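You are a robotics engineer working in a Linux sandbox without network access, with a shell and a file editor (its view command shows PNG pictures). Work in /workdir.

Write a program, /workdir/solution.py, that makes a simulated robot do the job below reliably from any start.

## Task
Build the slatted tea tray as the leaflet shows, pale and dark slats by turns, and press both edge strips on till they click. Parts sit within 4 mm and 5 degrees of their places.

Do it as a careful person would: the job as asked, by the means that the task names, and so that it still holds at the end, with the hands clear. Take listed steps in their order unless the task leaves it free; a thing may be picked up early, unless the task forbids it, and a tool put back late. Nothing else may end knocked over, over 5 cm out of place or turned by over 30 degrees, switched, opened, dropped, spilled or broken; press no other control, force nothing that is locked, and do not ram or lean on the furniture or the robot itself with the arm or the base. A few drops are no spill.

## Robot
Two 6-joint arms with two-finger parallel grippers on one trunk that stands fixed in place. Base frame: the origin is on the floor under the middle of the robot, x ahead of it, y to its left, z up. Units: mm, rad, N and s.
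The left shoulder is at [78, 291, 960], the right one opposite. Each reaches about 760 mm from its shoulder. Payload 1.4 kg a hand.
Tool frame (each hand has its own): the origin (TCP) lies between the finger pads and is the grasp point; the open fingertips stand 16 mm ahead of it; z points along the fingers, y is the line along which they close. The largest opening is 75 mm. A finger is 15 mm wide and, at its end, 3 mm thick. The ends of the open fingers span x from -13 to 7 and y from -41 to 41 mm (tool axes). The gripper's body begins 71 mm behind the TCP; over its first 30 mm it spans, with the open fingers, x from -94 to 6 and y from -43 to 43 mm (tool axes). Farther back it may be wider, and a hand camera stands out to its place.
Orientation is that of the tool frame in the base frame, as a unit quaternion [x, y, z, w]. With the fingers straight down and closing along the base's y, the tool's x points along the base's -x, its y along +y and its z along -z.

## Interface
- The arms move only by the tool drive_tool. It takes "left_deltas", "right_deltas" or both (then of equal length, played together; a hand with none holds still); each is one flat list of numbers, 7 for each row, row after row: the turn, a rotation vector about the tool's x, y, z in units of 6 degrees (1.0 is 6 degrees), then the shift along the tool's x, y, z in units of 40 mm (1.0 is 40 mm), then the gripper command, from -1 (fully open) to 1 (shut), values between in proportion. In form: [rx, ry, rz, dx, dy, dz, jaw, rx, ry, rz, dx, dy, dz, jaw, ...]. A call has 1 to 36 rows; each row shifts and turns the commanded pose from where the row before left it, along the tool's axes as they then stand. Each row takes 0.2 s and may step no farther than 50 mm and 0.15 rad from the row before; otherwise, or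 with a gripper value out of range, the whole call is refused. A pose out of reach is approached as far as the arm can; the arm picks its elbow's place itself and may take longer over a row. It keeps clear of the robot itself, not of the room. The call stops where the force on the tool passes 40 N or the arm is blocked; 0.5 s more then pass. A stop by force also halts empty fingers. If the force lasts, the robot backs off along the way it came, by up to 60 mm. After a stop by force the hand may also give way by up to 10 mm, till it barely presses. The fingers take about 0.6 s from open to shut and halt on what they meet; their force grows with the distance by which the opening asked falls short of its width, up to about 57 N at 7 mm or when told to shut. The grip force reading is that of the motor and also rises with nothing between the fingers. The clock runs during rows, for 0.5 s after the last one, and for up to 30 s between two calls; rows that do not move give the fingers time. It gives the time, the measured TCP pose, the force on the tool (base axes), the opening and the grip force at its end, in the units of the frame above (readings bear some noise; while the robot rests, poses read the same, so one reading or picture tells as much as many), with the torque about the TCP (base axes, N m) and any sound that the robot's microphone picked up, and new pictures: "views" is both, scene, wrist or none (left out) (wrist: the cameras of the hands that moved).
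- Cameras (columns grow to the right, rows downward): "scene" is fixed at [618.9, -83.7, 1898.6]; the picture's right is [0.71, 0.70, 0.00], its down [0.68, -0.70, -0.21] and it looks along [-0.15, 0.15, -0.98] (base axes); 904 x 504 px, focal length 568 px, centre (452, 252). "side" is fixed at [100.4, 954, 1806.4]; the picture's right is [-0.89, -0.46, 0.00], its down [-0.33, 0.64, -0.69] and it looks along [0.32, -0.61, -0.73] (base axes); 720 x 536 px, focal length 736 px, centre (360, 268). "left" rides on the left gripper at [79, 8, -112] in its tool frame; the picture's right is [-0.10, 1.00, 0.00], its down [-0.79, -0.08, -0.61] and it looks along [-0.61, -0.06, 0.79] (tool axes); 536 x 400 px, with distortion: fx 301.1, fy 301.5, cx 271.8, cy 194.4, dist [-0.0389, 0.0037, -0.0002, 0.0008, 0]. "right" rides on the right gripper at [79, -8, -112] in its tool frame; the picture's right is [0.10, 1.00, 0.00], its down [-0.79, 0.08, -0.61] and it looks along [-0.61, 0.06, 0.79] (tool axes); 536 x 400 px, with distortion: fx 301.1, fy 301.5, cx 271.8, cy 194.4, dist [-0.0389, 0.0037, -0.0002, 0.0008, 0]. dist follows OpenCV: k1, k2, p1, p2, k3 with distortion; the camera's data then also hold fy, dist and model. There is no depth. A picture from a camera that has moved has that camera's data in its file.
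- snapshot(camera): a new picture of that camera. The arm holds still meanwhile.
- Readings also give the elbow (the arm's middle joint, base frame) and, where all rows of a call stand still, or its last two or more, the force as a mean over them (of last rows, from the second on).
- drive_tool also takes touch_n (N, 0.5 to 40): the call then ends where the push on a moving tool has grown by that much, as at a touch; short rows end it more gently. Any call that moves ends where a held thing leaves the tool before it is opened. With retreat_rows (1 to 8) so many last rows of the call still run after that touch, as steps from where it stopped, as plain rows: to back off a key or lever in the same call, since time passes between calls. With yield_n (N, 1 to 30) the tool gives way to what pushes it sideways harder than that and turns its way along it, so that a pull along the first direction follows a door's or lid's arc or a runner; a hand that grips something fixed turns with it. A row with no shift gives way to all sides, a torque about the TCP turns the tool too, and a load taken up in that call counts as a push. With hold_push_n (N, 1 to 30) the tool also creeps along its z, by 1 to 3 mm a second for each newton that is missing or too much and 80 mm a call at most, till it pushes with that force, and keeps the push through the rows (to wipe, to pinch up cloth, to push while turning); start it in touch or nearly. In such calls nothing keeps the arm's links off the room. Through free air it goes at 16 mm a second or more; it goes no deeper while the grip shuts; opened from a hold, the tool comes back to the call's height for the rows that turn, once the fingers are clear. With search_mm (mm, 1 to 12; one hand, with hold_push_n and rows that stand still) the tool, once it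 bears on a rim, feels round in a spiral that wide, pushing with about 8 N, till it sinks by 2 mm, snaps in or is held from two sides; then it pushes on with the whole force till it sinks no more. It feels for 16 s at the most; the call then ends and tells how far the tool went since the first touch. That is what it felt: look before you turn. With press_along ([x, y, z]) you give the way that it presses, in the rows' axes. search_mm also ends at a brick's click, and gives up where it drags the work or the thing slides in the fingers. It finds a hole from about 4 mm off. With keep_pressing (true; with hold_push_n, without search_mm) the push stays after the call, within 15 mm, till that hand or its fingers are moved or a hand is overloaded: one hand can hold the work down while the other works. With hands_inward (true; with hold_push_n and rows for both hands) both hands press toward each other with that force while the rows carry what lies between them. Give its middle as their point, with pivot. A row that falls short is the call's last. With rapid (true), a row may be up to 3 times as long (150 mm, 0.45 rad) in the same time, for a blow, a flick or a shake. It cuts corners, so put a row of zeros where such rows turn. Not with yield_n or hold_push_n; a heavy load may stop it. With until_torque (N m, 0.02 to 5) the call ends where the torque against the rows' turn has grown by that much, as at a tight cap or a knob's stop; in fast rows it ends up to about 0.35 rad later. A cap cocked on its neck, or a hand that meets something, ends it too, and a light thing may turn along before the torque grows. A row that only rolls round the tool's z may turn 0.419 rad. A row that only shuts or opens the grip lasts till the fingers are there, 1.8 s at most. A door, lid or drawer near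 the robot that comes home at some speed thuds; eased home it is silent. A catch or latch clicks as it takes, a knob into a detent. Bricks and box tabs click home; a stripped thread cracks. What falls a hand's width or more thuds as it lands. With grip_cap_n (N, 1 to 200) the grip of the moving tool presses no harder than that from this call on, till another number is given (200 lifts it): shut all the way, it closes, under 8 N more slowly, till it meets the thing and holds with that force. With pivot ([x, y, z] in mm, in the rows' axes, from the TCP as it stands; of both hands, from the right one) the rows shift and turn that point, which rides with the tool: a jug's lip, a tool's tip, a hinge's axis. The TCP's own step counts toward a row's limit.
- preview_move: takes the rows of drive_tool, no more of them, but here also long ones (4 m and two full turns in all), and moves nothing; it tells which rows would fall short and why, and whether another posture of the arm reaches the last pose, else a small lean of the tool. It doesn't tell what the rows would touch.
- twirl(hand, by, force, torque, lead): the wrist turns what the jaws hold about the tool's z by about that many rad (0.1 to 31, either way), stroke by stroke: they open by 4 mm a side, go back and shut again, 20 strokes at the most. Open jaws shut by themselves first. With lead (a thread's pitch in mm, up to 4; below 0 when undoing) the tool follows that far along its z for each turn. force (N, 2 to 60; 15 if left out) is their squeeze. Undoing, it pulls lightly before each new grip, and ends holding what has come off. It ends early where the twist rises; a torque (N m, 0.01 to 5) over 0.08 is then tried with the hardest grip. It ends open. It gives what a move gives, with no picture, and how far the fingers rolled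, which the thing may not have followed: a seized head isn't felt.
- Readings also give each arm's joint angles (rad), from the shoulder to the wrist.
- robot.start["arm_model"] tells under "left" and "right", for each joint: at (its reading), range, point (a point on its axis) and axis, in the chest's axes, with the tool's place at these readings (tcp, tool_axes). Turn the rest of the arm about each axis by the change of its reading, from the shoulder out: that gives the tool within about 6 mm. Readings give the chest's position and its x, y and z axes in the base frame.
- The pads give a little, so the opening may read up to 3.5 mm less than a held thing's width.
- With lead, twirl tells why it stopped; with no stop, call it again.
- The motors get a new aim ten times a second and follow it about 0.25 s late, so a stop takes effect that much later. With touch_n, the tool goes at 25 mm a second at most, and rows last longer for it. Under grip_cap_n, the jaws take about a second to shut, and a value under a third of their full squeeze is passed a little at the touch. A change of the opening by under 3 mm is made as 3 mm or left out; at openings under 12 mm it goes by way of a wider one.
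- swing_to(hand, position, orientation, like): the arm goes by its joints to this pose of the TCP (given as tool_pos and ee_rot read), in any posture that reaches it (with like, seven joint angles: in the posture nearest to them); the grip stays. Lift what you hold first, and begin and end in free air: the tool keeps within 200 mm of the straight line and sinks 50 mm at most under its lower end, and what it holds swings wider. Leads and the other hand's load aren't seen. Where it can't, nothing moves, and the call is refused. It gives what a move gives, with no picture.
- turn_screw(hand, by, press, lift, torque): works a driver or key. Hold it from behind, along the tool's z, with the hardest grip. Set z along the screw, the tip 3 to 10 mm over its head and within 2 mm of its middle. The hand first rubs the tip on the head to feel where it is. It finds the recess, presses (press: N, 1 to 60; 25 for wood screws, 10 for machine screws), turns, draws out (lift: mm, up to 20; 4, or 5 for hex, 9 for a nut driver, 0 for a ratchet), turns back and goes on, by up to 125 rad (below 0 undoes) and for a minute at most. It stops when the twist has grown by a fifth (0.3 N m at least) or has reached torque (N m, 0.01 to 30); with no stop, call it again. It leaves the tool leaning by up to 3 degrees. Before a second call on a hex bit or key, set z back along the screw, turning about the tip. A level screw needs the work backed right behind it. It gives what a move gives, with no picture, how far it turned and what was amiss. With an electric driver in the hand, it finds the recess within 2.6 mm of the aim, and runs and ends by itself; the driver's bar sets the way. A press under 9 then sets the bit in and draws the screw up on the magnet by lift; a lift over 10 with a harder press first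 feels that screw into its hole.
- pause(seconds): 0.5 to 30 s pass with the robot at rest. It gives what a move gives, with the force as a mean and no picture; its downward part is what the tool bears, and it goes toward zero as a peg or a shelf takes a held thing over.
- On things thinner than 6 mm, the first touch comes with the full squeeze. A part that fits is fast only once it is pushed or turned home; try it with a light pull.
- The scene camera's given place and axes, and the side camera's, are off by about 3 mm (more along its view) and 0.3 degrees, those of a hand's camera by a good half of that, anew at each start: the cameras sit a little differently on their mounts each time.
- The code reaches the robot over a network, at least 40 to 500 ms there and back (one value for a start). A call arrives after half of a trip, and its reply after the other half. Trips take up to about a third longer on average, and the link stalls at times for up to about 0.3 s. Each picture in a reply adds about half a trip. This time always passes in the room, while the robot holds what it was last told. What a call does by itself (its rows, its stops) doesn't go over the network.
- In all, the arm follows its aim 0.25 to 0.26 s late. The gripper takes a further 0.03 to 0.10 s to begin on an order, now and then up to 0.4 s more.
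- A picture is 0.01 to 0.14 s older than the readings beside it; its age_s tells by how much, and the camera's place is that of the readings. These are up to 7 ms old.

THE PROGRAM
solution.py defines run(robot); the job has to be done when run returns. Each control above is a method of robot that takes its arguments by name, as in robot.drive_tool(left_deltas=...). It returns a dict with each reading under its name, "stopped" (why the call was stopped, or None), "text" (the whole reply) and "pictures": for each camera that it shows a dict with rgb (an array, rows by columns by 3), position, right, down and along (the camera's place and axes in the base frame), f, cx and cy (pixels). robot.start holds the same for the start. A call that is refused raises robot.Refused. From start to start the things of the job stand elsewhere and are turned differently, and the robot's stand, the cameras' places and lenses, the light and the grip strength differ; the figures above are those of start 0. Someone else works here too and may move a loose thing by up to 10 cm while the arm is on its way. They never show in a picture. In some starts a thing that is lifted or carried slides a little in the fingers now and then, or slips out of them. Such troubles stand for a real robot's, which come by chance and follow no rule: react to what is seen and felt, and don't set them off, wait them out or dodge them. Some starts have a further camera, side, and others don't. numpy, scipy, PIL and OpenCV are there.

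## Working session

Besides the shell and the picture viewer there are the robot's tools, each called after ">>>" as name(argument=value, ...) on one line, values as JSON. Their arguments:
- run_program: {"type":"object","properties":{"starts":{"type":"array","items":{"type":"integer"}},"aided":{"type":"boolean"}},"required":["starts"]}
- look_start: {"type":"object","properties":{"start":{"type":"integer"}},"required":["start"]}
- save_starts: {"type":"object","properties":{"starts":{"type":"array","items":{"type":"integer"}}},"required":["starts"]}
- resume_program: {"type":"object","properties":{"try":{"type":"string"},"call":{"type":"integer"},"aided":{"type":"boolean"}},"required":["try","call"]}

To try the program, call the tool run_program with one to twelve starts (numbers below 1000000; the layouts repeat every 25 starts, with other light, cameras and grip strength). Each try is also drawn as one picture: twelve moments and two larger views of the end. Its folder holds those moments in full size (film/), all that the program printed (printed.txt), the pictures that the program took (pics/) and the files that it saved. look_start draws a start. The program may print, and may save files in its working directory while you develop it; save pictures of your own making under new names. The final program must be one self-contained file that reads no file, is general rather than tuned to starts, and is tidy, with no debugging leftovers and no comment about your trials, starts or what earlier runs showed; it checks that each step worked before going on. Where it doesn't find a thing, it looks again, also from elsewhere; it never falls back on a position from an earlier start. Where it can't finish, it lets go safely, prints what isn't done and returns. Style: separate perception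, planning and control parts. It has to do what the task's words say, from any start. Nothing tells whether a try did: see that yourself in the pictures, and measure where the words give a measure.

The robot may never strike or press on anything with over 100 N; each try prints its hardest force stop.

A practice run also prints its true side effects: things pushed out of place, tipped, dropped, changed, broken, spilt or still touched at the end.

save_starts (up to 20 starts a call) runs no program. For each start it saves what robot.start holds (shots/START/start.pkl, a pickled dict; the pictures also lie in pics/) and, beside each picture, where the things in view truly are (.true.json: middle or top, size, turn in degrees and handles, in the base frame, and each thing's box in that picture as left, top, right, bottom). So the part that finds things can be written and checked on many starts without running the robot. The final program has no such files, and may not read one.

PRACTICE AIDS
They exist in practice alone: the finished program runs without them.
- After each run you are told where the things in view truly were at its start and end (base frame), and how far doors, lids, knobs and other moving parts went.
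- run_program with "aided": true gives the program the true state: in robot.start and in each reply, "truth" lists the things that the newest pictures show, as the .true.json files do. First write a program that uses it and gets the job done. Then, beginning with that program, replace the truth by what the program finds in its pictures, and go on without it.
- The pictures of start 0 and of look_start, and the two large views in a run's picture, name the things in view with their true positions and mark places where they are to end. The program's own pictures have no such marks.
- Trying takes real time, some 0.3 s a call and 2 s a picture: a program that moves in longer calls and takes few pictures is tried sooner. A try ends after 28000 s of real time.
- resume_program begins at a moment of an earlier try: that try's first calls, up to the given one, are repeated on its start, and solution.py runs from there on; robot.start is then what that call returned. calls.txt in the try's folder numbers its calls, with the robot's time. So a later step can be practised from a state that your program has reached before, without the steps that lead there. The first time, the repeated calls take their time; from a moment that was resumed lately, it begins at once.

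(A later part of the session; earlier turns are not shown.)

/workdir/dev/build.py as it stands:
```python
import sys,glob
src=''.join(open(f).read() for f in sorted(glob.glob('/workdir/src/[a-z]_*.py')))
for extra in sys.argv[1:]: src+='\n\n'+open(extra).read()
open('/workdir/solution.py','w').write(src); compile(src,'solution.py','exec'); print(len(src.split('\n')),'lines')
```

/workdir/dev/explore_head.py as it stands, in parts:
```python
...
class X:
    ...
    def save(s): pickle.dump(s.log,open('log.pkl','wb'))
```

```bash
cd /workdir; for s in 189 172 176; do echo == $s; grep -n "pull_frame\|press_strip\|MISHAP\|carry_out pale" runs/057_start$s/trace.txt | cut -c1-150; done
```

```text
== 189
45: 114.8 #46  pull_frame (487.7 8.0 740.0|-90.0)
187: 341.8 #198  carry_out pale slat(350.5 -250.8 740.0|82.3) right off0 p10 open42 ->(488.9 -106.2 788.6|-0.0) pl3 c0.0/0.0
240: 428.6 #253  pull_frame (421.0 5.6 740.0|-90.0)
254: 447.0 #266  pull_frame (421.5 0.3 740.0|-90.0)
268: 471.1 #279  carry_out pale slat(459.7 -242.6 740.0|-88.6) right off0 p10 open42 ->(442.9 -37.1 788.3|-0.6) pl2 c0.0/0.0
300: 520.6 #313  carry_out pale slat(412.7 -269.4 740.0|-92.2) right off0 p15 open42 ->(443.5 36.5 788.4|-0.6) pl1 c0.0/0.0
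329: 570.7 #344  carry_out pale slat(520.0 -251.0 740.0|-90.0) right off7 p30 open42 ->(444.5 110.7 788.5|-0.6) pl0 c0.0/0.1
593:1050.3 #605  press_strip edge strip(367.3 1.3 802.2|-90.5)
638:1117.8 #653  press_strip edge strip(521.1 -1.8 802.1|-90.8)
== 172
64: 122.7 #62  pull_frame (500.5 59.9 740.0|-90.0)
205: 320.5 #208  pull_frame (418.1 58.1 740.0|-90.0)
250: 384.2 #255  carry_out pale slat(400.8 -251.2 740.0|-83.9) right off0 p10 open42 ->(426.9 20.6 788.4|1.1) pl2 c0.0/0.0
280: 428.9 #284  carry_out pale slat(333.7 -216.3 740.0|82.2) right off0 p10 open42 ->(428.9 -54.2 788.4|1.2) pl3 c0.0/0.0
311: 472.8 #314  carry_out pale slat(504.4 -251.4 740.0|86.7) right off0 p20 open42 ->(425.4 94.3 788.4|1.2) pl1 c0.0/0.0
344: 523.8 #347  carry_out pale slat(457.3 -226.2 740.0|-92.8) right off0 p15 open42 ->(382.0 -140.0 740.0|0.0) plNone c0.0/0.0
365: 557.3 #365  carry_out pale slat(381.4 -138.3 740.0|0.3) left off0 p25 open42 ->(423.3 168.5 788.5|1.3) pl0 c0.0/0.0
584: 968.3 #581  press_strip edge strip(349.4 56.0 802.7|-89.0)
635:1031.6 #637  press_strip edge strip(502.2 59.0 802.5|-88.9)
== 176
43: 109.0 #42  pull_frame (494.0 -7.6 740.0|90.0)
154: 294.3 #162  carry_out pale slat(452.5 -348.8 740.0|83.7) right off0 p10 open42 ->(497.5 -119.6 788.6|-0.2) pl0 c0.0/0.0
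203: 377.3 #209  pull_frame (418.3 -9.5 740.0|90.0)
218: 396.2 #224  pull_frame (419.2 -13.8 740.0|90.0)
231: 418.7 #236  carry_out pale slat(342.5 -316.0 740.0|74.5) right off0 p10 open42 ->(453.4 -51.3 788.3|-0.7) pl1 c0.0/0.0
262: 466.2 #266  carry_out pale slat(404.1 -294.7 740.0|-88.6) right off0 p15 open42 ->(454.1 22.4 788.4|-0.7) pl2 c0.0/0.0
297: 518.3 #301  carry_out pale slat(509.9 -249.9 740.0|81.8) right off7 p30 open42 ->(455.2 96.3 788.4|-0.7) pl3 c0.0/0.0
523: 939.1 #518  press_strip edge strip(378.0 -12.9 802.3|-90.7)
569:1009.3 #564  press_strip edge strip(530.2 -15.7 802.7|-90.7)
```

View /workdir/runs/057_start176/film.png

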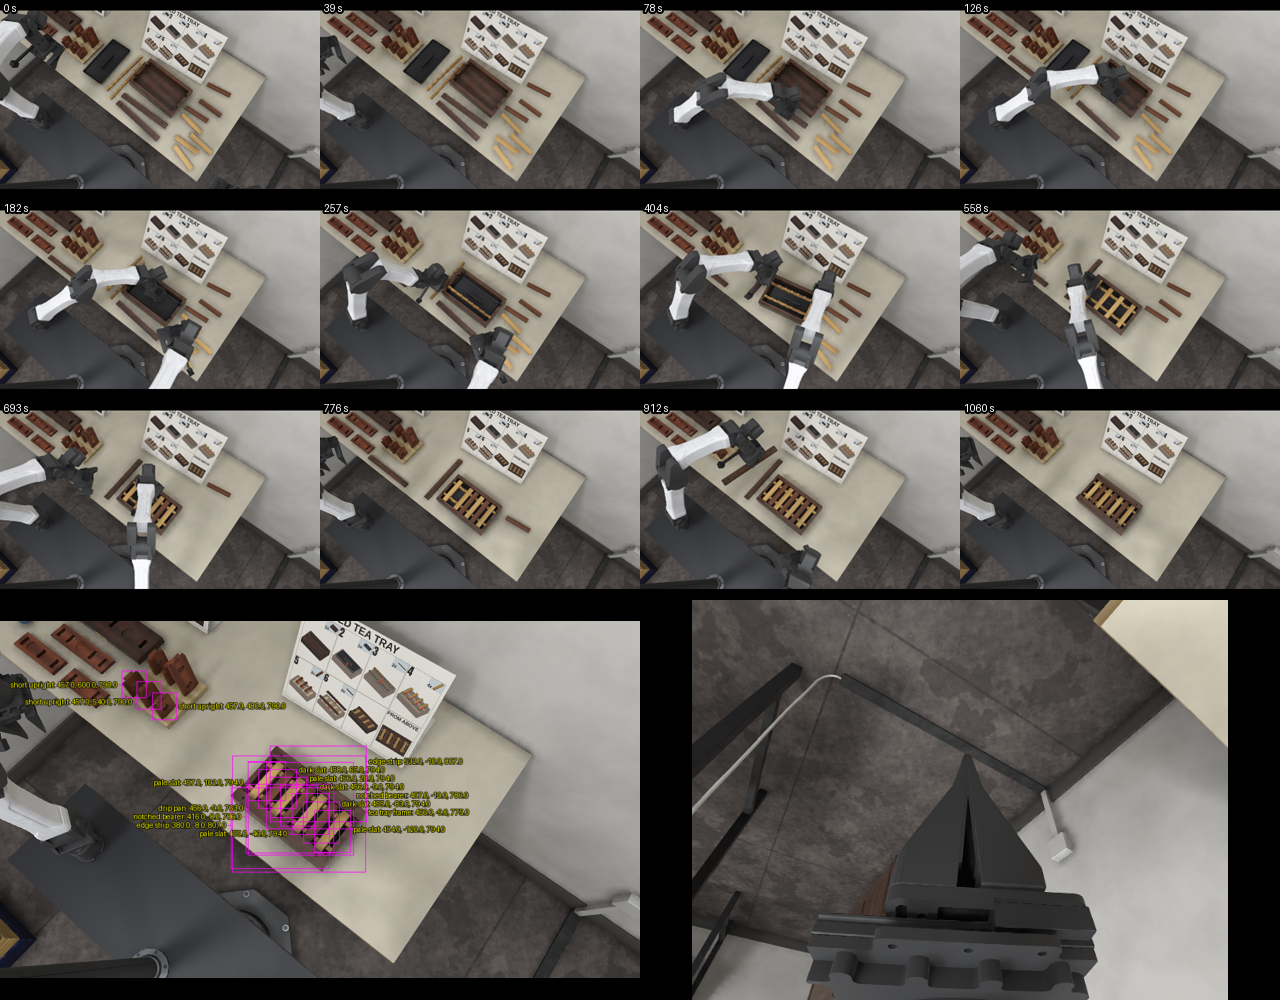

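```bash
cd /workdir; rm -rf /tmp/src_057; cp -r src /tmp/src_057; python3 dev/build.py; python3 dev/lint.py; grep -n -i "open(\|pickle\|truth\|trace\|imwrite\|start [0-9]\|trial\|TODO\|debug" solution.py; grep -n "print(" solution.py; md5sum solution.py
```

```text
2536 lines
unused ['_', '__len__', 'run']
undefined []
long []
1201:        def trial(start, sigma, reaches):
1206:        match, found, _ = trial(grip, part.sigma, ((2,),))
1207:        pads, trials = pose(TIP * 0.7), []
1210:            trials.append(trial(start, SLID_GRIP_SPREAD, ((12, 8), (5, 2))))
1211:        trials = [each for each in trials if each[1] > found]
1212:        best, _, slid = max(trials, key=lambda each: each[0], default=(0.0, 0.0, None))
976:    def footprint(self, where=None):
1104:                taken |= part.footprint()
1106:            taken |= grown(part.footprint(), 60)
1458:        return (free[part.footprint(shifted(part.pose, shift))].min() > 10 and hand.room(tool) > 9
1619:    gaps = [(distance_inside(~part.footprint()), wanted.get(part.kind, 8), 3 if part.kind is STRIP else 1)
2100:                print(f"Setback: {mishap}")
2167:            self.world.foreign |= part.footprint(where)
2450:        strips = [strip for strip in strips if (strip.footprint() & grown(way, 16)).any()]
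2516:                print(f"Setback: {mishap}")
2522:                print(f"Stopping: {impasse}")
2531:        print("Not done: " + "; ".join(undone) if undone else "The tray is built.")
7312bdb1b03161bdb5bde61ca8089295  solution.py
```

>>> run_program(starts=[185,188,190,191,192,193,194,195,196,197,198,199])

```text
start 185: the program ran to its end; ended at 969 s after 607 calls; force stops 0; side effects: none; picture: runs/058_start185/film.png
truly, at the start (base frame, mm): tea tray frame middle [547.0, 37.0, 775.0], turned -87.0 degrees; drip pan middle [543.0, 394.0, 751.0], turned 1.0 degrees; notched bearer middle [538.0, 276.0, 750.0], turned -3.0 degrees; notched bearer middle [461.0, 238.0, 750.0], turned 1.0 degrees; pale slat middle [342.0, -223.0, 746.0], turned -86.0 degrees; dark slat middle [560.0, -213.0, 746.0], turned -90.0 degrees; pale slat middle [407.0, -252.0, 746.0], turned -99.0 degrees; dark slat middle [615.0, -220.0, 746.0], turned -80.0 degrees; pale slat middle [457.0, -234.0, 746.0], turned -90.0 degrees; dark slat middle [684.0, -220.0, 746.0], turned 105.0 degrees; pale slat middle [504.0, -237.0, 746.0], turned -92.0 degrees; edge strip middle [337.0, 59.0, 746.0], turned -100.0 degrees; edge strip middle [411.0, 45.0, 746.0], turned -90.0 degrees
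truly, at the end (base frame, mm): tea tray frame middle [426.0, 35.0, 775.0], turned -90.0 degrees; drip pan middle [427.0, 35.0, 763.0], turned -90.0 degrees; notched bearer middle [466.0, 36.0, 786.0], turned -90.0 degrees; notched bearer middle [386.0, 36.0, 786.0], turned -90.0 degrees; pale slat middle [425.0, -1.0, 794.0], turned 0.0 degrees; dark slat middle [425.0, -38.0, 794.0], turned 180.0 degrees; pale slat middle [425.0, 147.0, 794.0], turned 180.0 degrees; dark slat middle [425.0, 35.0, 794.0], turned 0.0 degrees; pale slat middle [425.0, -75.0, 794.0], turned 0.0 degrees; dark slat middle [427.0, 110.0, 794.0], turned -180.0 degrees; pale slat middle [425.0, 73.0, 794.0], turned -180.0 degrees; edge strip middle [502.0, 35.0, 807.0], turned -90.0 degrees; edge strip middle [350.0, 35.0, 807.0], turned -90.0 degrees; short upright middle [457.0, 530.0, 790.0], turned -90.0 degrees; short upright middle [457.0, 590.0, 790.0], turned -90.0 degrees; short upright middle [457.0, 650.0, 790.0], turned -90.0 degrees
Setback: left arm: the drip pan slipped out
The tray is built.

start 188: the program ran to its end; ended at 946 s after 598 calls; force stops 0; side effects: none; picture: runs/058_start188/film.png
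truly, at the start (base frame, mm): tea tray frame middle [564.0, -10.0, 775.0], turned -99.0 degrees; drip pan middle [575.0, 352.0, 751.0], turned 6.0 degrees; notched bearer middle [531.0, 233.0, 750.0], turned -6.0 degrees; notched bearer middle [515.0, 185.0, 750.0], turned 0.0 degrees; pale slat middle [345.0, -289.0, 746.0], turned -86.0 degrees; dark slat middle [560.0, -288.0, 746.0], turned -92.0 degrees; pale slat middle [416.0, -266.0, 746.0], turned -89.0 degrees; dark slat middle [606.0, -287.0, 746.0], turned -90.0 degrees; pale slat middle [459.0, -289.0, 746.0], turned -90.0 degrees; dark slat middle [752.0, -313.0, 746.0], turned -121.0 degrees; pale slat middle [508.0, -279.0, 746.0], turned -85.0 degrees; edge strip middle [353.0, -17.0, 746.0], turned -89.0 degrees; edge strip middle [408.0, -19.0, 746.0], turned -91.0 degrees
truly, at the end (base frame, mm): tea tray frame middle [427.0, -9.0, 775.0], turned -89.0 degrees; drip pan middle [427.0, -9.0, 763.0], turned -89.0 degrees; notched bearer middle [467.0, -8.0, 786.0], turned -89.0 degrees; notched bearer middle [387.0, -10.0, 786.0], turned -89.0 degrees; pale slat middle [428.0, -119.0, 794.0], turned 1.0 degrees; dark slat middle [426.0, -8.0, 794.0], turned 1.0 degrees; pale slat middle [427.0, 29.0, 794.0], turned 1.0 degrees; dark slat middle [427.0, -83.0, 794.0], turned 1.0 degrees; pale slat middle [424.0, 102.0, 794.0], turned 1.0 degrees; dark slat middle [425.0, 66.0, 794.0], turned -179.0 degrees; pale slat middle [427.0, -46.0, 794.0], turned 1.0 degrees; edge strip middle [503.0, -8.0, 807.0], turned -89.0 degrees; edge strip middle [351.0, -10.0, 807.0], turned -89.0 degrees; short upright middle [457.0, 540.0, 790.0], turned -90.0 degrees; short upright middle [457.0, 480.0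, 790.0], turned -90.0 degrees; short upright middle [457.0, 600.0, 790.0], turned -90.0 degrees
Setback: left arm: the edge strip slipped out
The tray is built.

start 190: the program ran to its end; ended at 946 s after 607 calls; force stops 0; side effects: none; picture: runs/058_start190/film.png
truly, at the start (base frame, mm): tea tray frame middle [543.0, 47.0, 775.0], turned -90.0 degrees; drip pan middle [495.0, 392.0, 751.0], turned 5.0 degrees; notched bearer middle [552.0, 271.0, 750.0], turned -2.0 degrees; notched bearer middle [470.0, 227.0, 750.0], turned 0.0 degrees; pale slat middle [335.0, -194.0, 746.0], turned 68.0 degrees; dark slat middle [557.0, -207.0, 746.0], turned -89.0 degrees; pale slat middle [404.0, -244.0, 746.0], turned -90.0 degrees; dark slat middle [606.0, -213.0, 746.0], turned -86.0 degrees; pale slat middle [451.0, -275.0, 746.0], turned -88.0 degrees; dark slat middle [721.0, -233.0, 746.0], turned -170.0 degrees; pale slat middle [507.0, -230.0, 746.0], turned -91.0 degrees; edge strip middle [345.0, 49.0, 746.0], turned -91.0 degrees; edge strip middle [411.0, 45.0, 746.0], turned -90.0 degrees
truly, at the end (base frame, mm): tea tray frame middle [429.0, 44.0, 775.0], turned -90.0 degrees; drip pan middle [430.0, 43.0, 763.0], turned -90.0 degrees; notched bearer middle [388.0, 45.0, 786.0], turned -90.0 degrees; notched bearer middle [469.0, 45.0, 786.0], turned -90.0 degrees; pale slat middle [428.0, 8.0, 794.0], turned 0.0 degrees; dark slat middle [428.0, -29.0, 794.0], turned 0.0 degrees; pale slat middle [428.0, -66.0, 794.0], turned 0.0 degrees; dark slat middle [427.0, 45.0, 794.0], turned 0.0 degrees; pale slat middle [428.0, 156.0, 794.0], turned 0.0 degrees; dark slat middle [428.0, 119.0, 794.0], turned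 180.0 degrees; pale slat middle [430.0, 82.0, 794.0], turned 180.0 degrees; edge strip middle [353.0, 44.0, 807.0], turned -90.0 degrees; edge strip middle [505.0, 44.0, 807.0], turned -90.0 degrees; short upright middle [457.0, 530.0, 790.0], turned -90.0 degrees; short upright middle [457.0, 590.0, 790.0], turned -90.0 degrees; short upright middle [457.0, 650.0, 790.0], turned -90.0 degrees
Setback: the edge strip is not where it was
The tray is built.

start 191: the program ran to its end; ended at 881 s after 584 calls; force stops 0; side effects: none; picture: runs/058_start191/film.png
truly, at the start (base frame, mm): tea tray frame middle [554.0, 51.0, 775.0], turned -90.0 degrees; drip pan middle [489.0, 390.0, 751.0], turned 7.0 degrees; notched bearer middle [475.0, 268.0, 750.0], turned 2.0 degrees; notched bearer middle [515.0, 235.0, 750.0], turned 0.0 degrees; pale slat middle [340.0, -177.0, 746.0], turned -109.0 degrees; dark slat middle [557.0, -234.0, 746.0], turned -90.0 degrees; pale slat middle [407.0, -276.0, 746.0], turned -90.0 degrees; dark slat middle [665.0, -177.0, 746.0], turned 142.0 degrees; pale slat middle [453.0, -191.0, 746.0], turned -90.0 degrees; dark slat middle [720.0, -312.0, 746.0], turned 44.0 degrees; pale slat middle [498.0, -213.0, 746.0], turned -94.0 degrees; edge strip middle [335.0, 78.0, 746.0], turned -91.0 degrees; edge strip middle [388.0, 61.0, 746.0], turned -87.0 degrees
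truly, at the end (base frame, mm): tea tray frame middle [434.0, 52.0, 775.0], turned -89.0 degrees; drip pan middle [436.0, 52.0, 763.0], turned -89.0 degrees; notched bearer middle [475.0, 52.0, 786.0], turned -89.0 degrees; notched bearer middle [394.0, 50.0, 786.0], turned -89.0 degrees; pale slat middle [435.0, -59.0, 794.0], turned -179.0 degrees; dark slat middle [434.0, -23.0, 794.0], turned 1.0 degrees; pale slat middle [432.0, 162.0, 794.0], turned 1.0 degrees; dark slat middle [433.0, 51.0, 794.0], turned -179.0 degrees; pale slat middle [434.0, 14.0, 794.0], turned -179.0 degrees; dark slat middle [434.0, 125.0, 794.0], turned 1.0 degrees; pale slat middle [435.0, 88.0, 794.0], turned -179.0 degrees; edge strip middle [358.0, 51.0, 807.0], turned -89.0 degrees; edge strip middle [510.0, 53.0, 807.0], turned -89.0 degrees; short upright middle [457.0, 530.0, 790.0], turned -90.0 degrees; short upright middle [457.0, 590.0, 790.0], turned -90.0 degrees; short upright middle [457.0, 650.0, 790.0], turned -90.0 degrees
The tray is built.

start 192: the program ran to its end; ended at 1029 s after 666 calls; force stops 0; side effects: none; picture: runs/058_start192/film.png
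truly, at the start (base frame, mm): tea tray frame middle [569.0, -87.0, 775.0], turned -93.0 degrees; drip pan middle [487.0, 303.0, 751.0], turned 1.0 degrees; notched bearer middle [461.0, 187.0, 750.0], turned -3.0 degrees; notched bearer middle [529.0, 136.0, 750.0], turned 2.0 degrees; pale slat middle [348.0, -353.0, 746.0], turned -88.0 degrees; dark slat middle [580.0, -343.0, 746.0], turned -97.0 degrees; pale slat middle [404.0, -346.0, 746.0], turned -86.0 degrees; dark slat middle [637.0, -331.0, 746.0], turned 88.0 degrees; pale slat middle [457.0, -334.0, 746.0], turned -90.0 degrees; dark slat middle [782.0, -374.0, 746.0], turned 21.0 degrees; pale slat middle [499.0, -336.0, 746.0], turned -88.0 degrees; edge strip middle [348.0, -77.0, 746.0], turned -88.0 degrees; edge strip middle [420.0, -50.0, 746.0], turned -83.0 degrees; short upright middle [457.0, 430.0, 790.0], turned -90.0 degrees; short upright middle [457.0, 490.0, 790.0], turned -90.0 degrees; short upright middle [457.0, 550.0, 790.0], turned -90.0 degrees
truly, at the end (base frame, mm): tea tray frame middle [426.0, -46.0, 775.0], turned -90.0 degrees; drip pan middle [427.0, -46.0, 763.0], turned -90.0 degrees; notched bearer middle [386.0, -46.0, 786.0], turned -90.0 degrees; notched bearer middle [466.0, -46.0, 786.0], turned -90.0 degrees; pale slat middle [428.0, -9.0, 794.0], turned 0.0 degrees; dark slat middle [425.0, 28.0, 794.0], turned 180.0 degrees; pale slat middle [425.0, -157.0, 794.0], turned 0.0 degrees; dark slat middle [425.0, -46.0, 794.0], turned 180.0 degrees; pale slat middle [425.0, -83.0, 794.0], turned 0.0 degrees; dark slat middle [425.0, -120.0, 794.0], turned 0.0 degrees; pale slat middle [426.0, 65.0, 794.0], turned 0.0 degrees; edge strip middle [350.0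, -46.0, 807.0], turned -90.0 degrees; edge strip middle [502.0, -47.0, 807.0], turned -90.0 degrees; short upright middle [457.0, 550.0, 790.0], turned -90.0 degrees; short upright middle [457.0, 490.0, 790.0], turned -90.0 degrees; short shelf board middle [367.0, 695.0, 746.0], turned -90.0 degrees
Setback: the drip pan is not where it was
The tray is built.

start 193: the program ran to its end; ended at 1127 s after 651 calls; force stops 0; side effects: none; picture: runs/058_start193/film.png
truly, at the start (base frame, mm): tea tray frame middle [543.0, 148.0, 775.0], turned -91.0 degrees; drip pan middle [454.0, 504.0, 751.0], turned 0.0 degrees; notched bearer middle [520.0, 399.0, 750.0], turned 1.0 degrees; notched bearer middle [555.0, 341.0, 750.0], turned -8.0 degrees; pale slat middle [337.0, -125.0, 746.0], turned -63.0 degrees; dark slat middle [550.0, -165.0, 746.0], turned -89.0 degrees; pale slat middle [407.0, -138.0, 746.0], turned -89.0 degrees; dark slat middle [609.0, -134.0, 746.0], turned -94.0 degrees; pale slat middle [453.0, -147.0, 746.0], turned -87.0 degrees; dark slat middle [686.0, -50.0, 746.0], turned -75.0 degrees; pale slat middle [497.0, -142.0, 746.0], turned -88.0 degrees; edge strip middle [343.0, 117.0, 746.0], turned -95.0 degrees; edge strip middle [411.0, 145.0, 746.0], turned -90.0 degrees
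truly, at the end (base frame, mm): tea tray frame middle [439.0, 125.0, 775.0], turned -91.0 degrees; drip pan middle [441.0, 124.0, 763.0], turned -91.0 degrees; notched bearer middle [399.0, 125.0, 786.0], turned -91.0 degrees; notched bearer middle [479.0, 124.0, 786.0], turned -91.0 degrees; pale slat middle [437.0, 13.0, 794.0], turned -1.0 degrees; dark slat middle [437.0, 50.0, 794.0], turned 179.0 degrees; pale slat middle [437.0, 88.0, 794.0], turned 0.0 degrees; dark slat middle [438.0, 124.0, 794.0], turned 179.0 degrees; pale slat middle [439.0, 161.0, 794.0], turned -1.0 degrees; dark slat middle [439.0, 198.0, 794.0], turned -1.0 degrees; pale slat middle [439.0, 235.0, 794.0], turned 179.0 degrees; edge strip middle [515.0, 124.0, 807.0], turned -91.0 degrees; edge strip middle [363.0, 125.0, 807.0], turned -91.0 degrees; short upright middle [457.0, 630.0, 790.0], turned -90.0 degrees; short upright middle [457.0, 690.0, 790.0], turned -90.0 degrees; short upright middle [457.0, 750.0, 790.0], turned -90.0 degrees
Setback: the bearer is not where it was
The tray is built.

start 194: the program ran to its end; ended at 960 s after 623 calls; force stops 0; side effects: none; picture: runs/058_start194/film.png
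truly, at the start (base frame, mm): tea tray frame middle [586.0, 83.0, 775.0], turned -98.0 degrees; drip pan middle [498.0, 433.0, 751.0], turned 5.0 degrees; notched bearer middle [491.0, 325.0, 750.0], turned 0.0 degrees; notched bearer middle [507.0, 286.0, 750.0], turned -3.0 degrees; pale slat middle [345.0, -226.0, 746.0], turned 77.0 degrees; dark slat middle [556.0, -230.0, 746.0], turned -84.0 degrees; pale slat middle [407.0, -211.0, 746.0], turned -91.0 degrees; dark slat middle [639.0, -218.0, 746.0], turned -82.0 degrees; pale slat middle [450.0, -203.0, 746.0], turned -89.0 degrees; dark slat middle [752.0, -222.0, 746.0], turned -164.0 degrees; pale slat middle [507.0, -180.0, 746.0], turned -91.0 degrees; edge strip middle [349.0, 86.0, 746.0], turned -97.0 degrees; edge strip middle [431.0, 104.0, 746.0], turned 89.0 degrees
truly, at the end (base frame, mm): tea tray frame middle [422.0, 78.0, 775.0], turned -90.0 degrees; drip pan middle [422.0, 78.0, 763.0], turned -90.0 degrees; notched bearer middle [382.0, 79.0, 786.0], turned -90.0 degrees; notched bearer middle [462.0, 78.0, 786.0], turned -90.0 degrees; pale slat middle [422.0, 41.0, 794.0], turned -1.0 degrees; dark slat middle [421.0, 5.0, 794.0], turned -1.0 degrees; pale slat middle [421.0, -32.0, 794.0], turned 179.0 degrees; dark slat middle [421.0, 78.0, 794.0], turned -1.0 degrees; pale slat middle [422.0, 190.0, 794.0], turned 179.0 degrees; dark slat middle [421.0, 153.0, 794.0], turned 180.0 degrees; pale slat middle [422.0, 116.0, 794.0], turned 179.0 degrees; edge strip middle [346.0, 78.0, 807.0], turned -90.0 degrees; edge strip middle [498.0, 78.0, 807.0], turned 90.0 degrees; short upright middle [457.0, 580.0, 790.0], turned -90.0 degrees; short upright middle [457.0, 640.0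, 790.0], turned -90.0 degrees; short upright middle [457.0, 700.0, 790.0], turned -90.0 degrees
The tray is built.

start 195: the program ran to its end; ended at 1237 s after 769 calls; force stops 0; side effects: none; picture: runs/058_start195/film.png
truly, at the start (base frame, mm): tea tray frame middle [643.0, 108.0, 775.0], turned -93.0 degrees; drip pan middle [544.0, 447.0, 751.0], turned 3.0 degrees; notched bearer middle [506.0, 338.0, 750.0], turned 0.0 degrees; notched bearer middle [513.0, 294.0, 750.0], turned -4.0 degrees; pale slat middle [383.0, -209.0, 746.0], turned -93.0 degrees; dark slat middle [579.0, -210.0, 746.0], turned -106.0 degrees; pale slat middle [462.0, -214.0, 746.0], turned -88.0 degrees; dark slat middle [688.0, -171.0, 746.0], turned -96.0 degrees; pale slat middle [507.0, -184.0, 746.0], turned -90.0 degrees; dark slat middle [770.0, -226.0, 746.0], turned 93.0 degrees; pale slat middle [563.0, -85.0, 746.0], turned 2.0 degrees; edge strip middle [389.0, 73.0, 746.0], turned -88.0 degrees; edge strip middle [463.0, 95.0, 746.0], turned -89.0 degrees
truly, at the end (base frame, mm): tea tray frame middle [449.0, 97.0, 775.0], turned -89.0 degrees; drip pan middle [448.0, 97.0, 763.0], turned -89.0 degrees; notched bearer middle [408.0, 97.0, 786.0], turned -89.0 degrees; notched bearer middle [488.0, 98.0, 786.0], turned -89.0 degrees; pale slat middle [448.0, -13.0, 794.0], turned -179.0 degrees; dark slat middle [448.0, 23.0, 794.0], turned -179.0 degrees; pale slat middle [448.0, 60.0, 794.0], turned -179.0 degrees; dark slat middle [448.0, 98.0, 794.0], turned -179.0 degrees; pale slat middle [448.0, 135.0, 794.0], turned -179.0 degrees; dark slat middle [447.0, 171.0, 794.0], turned -179.0 degrees; pale slat middle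 [447.0, 208.0, 794.0], turned 1.0 degrees; edge strip middle [525.0, 98.0, 807.0], turned -89.0 degrees; edge strip middle [373.0, 97.0, 807.0], turned -89.0 degrees; short upright middle [507.0, 580.0, 790.0], turned -90.0 degrees; short upright middle [507.0, 640.0, 790.0], turned -90.0 degrees; short upright middle [507.0, 700.0, 790.0], turned -90.0 degrees
The tray is built.

start 196: the program ran to its end; ended at 911 s after 601 calls; force stops 0; side effects: none; picture: runs/058_start196/film.png
truly, at the start (base frame, mm): tea tray frame middle [551.0, 47.0, 775.0], turned -85.0 degrees; drip pan middle [493.0, 392.0, 751.0], turned -5.0 degrees; notched bearer middle [509.0, 268.0, 750.0], turned -2.0 degrees; notched bearer middle [515.0, 235.0, 750.0], turned 0.0 degrees; pale slat middle [335.0, -219.0, 746.0], turned -67.0 degrees; dark slat middle [566.0, -228.0, 746.0], turned -76.0 degrees; pale slat middle [406.0, -232.0, 746.0], turned -88.0 degrees; dark slat middle [650.0, -249.0, 746.0], turned 97.0 degrees; pale slat middle [457.0, -280.0, 746.0], turned -87.0 degrees; dark slat middle [764.0, -219.0, 746.0], turned 98.0 degrees; pale slat middle [505.0, -260.0, 746.0], turned -94.0 degrees; edge strip middle [340.0, 57.0, 746.0], turned -90.0 degrees; edge strip middle [403.0, 62.0, 746.0], turned -90.0 degrees
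truly, at the end (base frame, mm): tea tray frame middle [421.0, 40.0, 775.0], turned -90.0 degrees; drip pan middle [421.0, 41.0, 763.0], turned -89.0 degrees; notched bearer middle [381.0, 40.0, 786.0], turned -90.0 degrees; notched bearer middle [461.0, 41.0, 786.0], turned -90.0 degrees; pale slat middle [422.0, 3.0, 794.0], turned 1.0 degrees; dark slat middle [420.0, -33.0, 794.0], turned 1.0 degrees; pale slat middle [421.0, 77.0, 794.0], turned 1.0 degrees; dark slat middle [421.0, 40.0, 794.0], turned -179.0 degrees; pale slat middle [420.0, 151.0, 794.0], turned 1.0 degrees; dark slat middle [419.0, 114.0, 794.0], turned -179.0 degrees; pale slat middle [421.0, -71.0, 794.0], turned -180.0 degrees; edge strip middle [345.0, 40.0, 807.0], turned -90.0 degrees; edge strip middle [497.0, 41.0, 807.0], turned -90.0 degrees; short upright middle [457.0, 530.0, 790.0], turned -90.0 degrees; short upright middle [457.0, 590.0, 790.0], turned -90.0 degrees; short upright middle [457.0, 650.0, 790.0], turned -90.0 degrees
The tray is built.

start 197: the program ran to its end; ended at 1275 s after 728 calls; force stops 0; side effects: none; picture: runs/058_start197/film.png
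truly, at the start (base frame, mm): tea tray frame middle [572.0, 61.0, 775.0], turned -90.0 degrees; drip pan middle [462.0, 394.0, 751.0], turned 5.0 degrees; notched bearer middle [521.0, 287.0, 750.0], turned -1.0 degrees; notched bearer middle [529.0, 242.0, 750.0], turned 2.0 degrees; pale slat middle [333.0, -220.0, 746.0], turned -97.0 degrees; dark slat middle [554.0, -219.0, 746.0], turned -88.0 degrees; pale slat middle [397.0, -255.0, 746.0], turned -84.0 degrees; dark slat middle [645.0, -155.0, 746.0], turned 140.0 degrees; pale slat middle [454.0, -230.0, 746.0], turned -93.0 degrees; dark slat middle [795.0, -273.0, 746.0], turned 83.0 degrees; pale slat middle [500.0, -255.0, 746.0], turned 87.0 degrees; edge strip middle [337.0, 33.0, 746.0], turned -94.0 degrees; edge strip middle [421.0, 17.0, 746.0], turned -101.0 degrees
truly, at the end (base frame, mm): tea tray frame middle [426.0, 53.0, 775.0], turned -90.0 degrees; drip pan middle [428.0, 54.0, 763.0], turned -90.0 degrees; notched bearer middle [467.0, 53.0, 786.0], turned -90.0 degrees; notched bearer middle [387.0, 53.0, 786.0], turned -90.0 degrees; pale slat middle [426.0, 16.0, 794.0], turned -180.0 degrees; dark slat middle [425.0, -21.0, 794.0], turned 0.0 degrees; pale slat middle [425.0, -57.0, 794.0], turned 0.0 degrees; dark slat middle [425.0, 53.0, 794.0], turned 180.0 degrees; pale slat middle [427.0, 90.0, 794.0], turned -180.0 degrees; dark slat middle [426.0, 128.0, 794.0], turned 0.0 degrees; pale slat middle [426.0, 164.0, 794.0], turned 0.0 degrees; edge strip middle [502.0, 53.0, 807.0], turned -90.0 degrees; edge strip middle [350.0, 53.0, 807.0], turned -90.0 degrees; short upright middle [457.0, 530.0, 790.0], turned -90.0 degrees; short upright middle [457.0, 590.0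, 790.0], turned -90.0 degrees; short upright middle [457.0, 650.0, 790.0], turned -90.0 degrees
Setback: the edge strip is not where it was
Setback: left arm: the drip pan slipped out
The tray is built.

start 198: the program ran to its end; ended at 906 s after 584 calls; force stops 0; side effects: none; picture: runs/058_start198/film.png
truly, at the start (base frame, mm): tea tray frame middle [568.0, 89.0, 775.0], turned -98.0 degrees; drip pan middle [576.0, 436.0, 751.0], turned 2.0 degrees; notched bearer middle [565.0, 330.0, 750.0], turned -179.0 degrees; notched bearer middle [548.0, 289.0, 750.0], turned 0.0 degrees; pale slat middle [349.0, -174.0, 746.0], turned -104.0 degrees; dark slat middle [558.0, -205.0, 746.0], turned -86.0 degrees; pale slat middle [410.0, -203.0, 746.0], turned -91.0 degrees; dark slat middle [607.0, -177.0, 746.0], turned -91.0 degrees; pale slat middle [464.0, -180.0, 746.0], turned -88.0 degrees; dark slat middle [725.0, -179.0, 746.0], turned -28.0 degrees; pale slat middle [507.0, -180.0, 746.0], turned -91.0 degrees; edge strip middle [349.0, 167.0, 746.0], turned -92.0 degrees; edge strip middle [408.0, 111.0, 746.0], turned -89.0 degrees
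truly, at the end (base frame, mm): tea tray frame middle [429.0, 62.0, 775.0], turned -89.0 degrees; drip pan middle [427.0, 61.0, 763.0], turned -89.0 degrees; notched bearer middle [388.0, 61.0, 786.0], turned 91.0 degrees; notched bearer middle [469.0, 62.0, 786.0], turned -89.0 degrees; pale slat middle [429.0, 25.0, 794.0], turned -179.0 degrees; dark slat middle [429.0, -12.0, 794.0], turned 1.0 degrees; pale slat middle [429.0, -50.0, 794.0], turned -179.0 degrees; dark slat middle [428.0, 61.0, 794.0], turned 1.0 degrees; pale slat middle [427.0, 173.0, 794.0], turned -179.0 degrees; dark slat middle [427.0, 136.0, 794.0], turned 0.0 degrees; pale slat middle [428.0, 99.0, 794.0], turned -179.0 degrees; edge strip middle [505.0, 63.0, 807.0], turned -89.0 degrees; edge strip middle [353.0, 61.0, 807.0], turned -89.0 degrees; short upright middle [457.0, 580.0, 790.0], turned -90.0 degrees; short upright middle [457.0, 640.0, 790.0], turned -90.0 degrees; short upright middle [457.0, 700.0, 790.0], turned -90.0 degrees
The tray is built.

start 199: the program ran to its end; ended at 893 s after 602 calls; force stops 0; side effects: none; picture: runs/058_start199/film.png
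truly, at the start (base frame, mm): tea tray frame middle [550.0, 100.0, 775.0], turned -90.0 degrees; drip pan middle [507.0, 445.0, 751.0], turned 2.0 degrees; notched bearer middle [579.0, 347.0, 750.0], turned 0.0 degrees; notched bearer middle [574.0, 302.0, 750.0], turned 179.0 degrees; pale slat middle [349.0, -162.0, 746.0], turned -105.0 degrees; dark slat middle [550.0, -148.0, 746.0], turned 91.0 degrees; pale slat middle [407.0, -188.0, 746.0], turned -89.0 degrees; dark slat middle [673.0, -182.0, 746.0], turned -174.0 degrees; pale slat middle [456.0, -203.0, 746.0], turned -96.0 degrees; dark slat middle [693.0, 37.0, 746.0], turned 97.0 degrees; pale slat middle [507.0, -180.0, 746.0], turned -91.0 degrees; edge strip middle [349.0, 76.0, 746.0], turned -84.0 degrees; edge strip middle [413.0, 87.0, 746.0], turned -90.0 degrees; short upright middle [457.0, 580.0, 790.0], turned -90.0 degrees
truly, at the end (base frame, mm): tea tray frame middle [431.0, 96.0, 775.0], turned -90.0 degrees; drip pan middle [433.0, 95.0, 763.0], turned -90.0 degrees; notched bearer middle [391.0, 96.0, 786.0], turned -90.0 degrees; notched bearer middle [472.0, 96.0, 786.0], turned 90.0 degrees; pale slat middle [432.0, -15.0, 794.0], turned 180.0 degrees; dark slat middle [432.0, 22.0, 794.0], turned 0.0 degrees; pale slat middle [432.0, 133.0, 794.0], turned 0.0 degrees; dark slat middle [432.0, 96.0, 794.0], turned -180.0 degrees; pale slat middle [430.0, 59.0, 794.0], turned 180.0 degrees; dark slat middle [430.0, 170.0, 794.0], turned -180.0 degrees; pale slat middle [430.0, 207.0, 794.0], turned -180.0 degrees; edge strip middle [355.0, 95.0, 807.0], turned -90.0 degrees; edge strip middle [507.0, 96.0, 807.0], turned -90.0 degrees; short upright middle [457.0, 580.0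, 790.0], turned -90.0 degrees; short upright middle [457.0, 640.0, 790.0], turned -90.0 degrees; short upright middle [457.0, 700.0, 790.0], turned -90.0 degrees
The tray is built.
```

```bash
cd /workdir; md5sum solution.py; ls runs/058_start185 runs/058_start185/film; python3 - <<'EOF'
from PIL import Image, ImageDraw
import glob
fs=[sorted(glob.glob(d+'/film/*'))[-1] for d in sorted(glob.glob('/workdir/runs/058_*'))]
print(fs[:2])
ims=[]
for d in sorted(glob.glob('/workdir/runs/058_*')):
    im=Image.open(d+'/film.png').convert('RGB').crop((960,400,1280,590)).resize((480,285),Image.LANCZOS)
    ImageDraw.Draw(im).text((380,5),d[-3:],fill='red'); ims.append(im)
M=Image.new('RGB',(480*3,285*4))
for i,im in enumerate(ims): M.paste(im,(i%3*480,i//3*285))
M.save('/tmp/ends058.png')
EOF
```

```text
7312bdb1b03161bdb5bde61ca8089295  solution.py
runs/058_start185:
calls.txt
film
film.png
pics
printed.txt
solution.py

runs/058_start185/film:
00_0s.png
01_42s.png
02_81s.png
03_115s.png
04_169s.png
05_239s.png
06_342s.png
07_475s.png
08_661s.png
09_747s.png
10_843s.png
11_969s.png
['/workdir/runs/058_start185/film/11_969s.png', '/workdir/runs/058_start188/film/11_946s.png']
```

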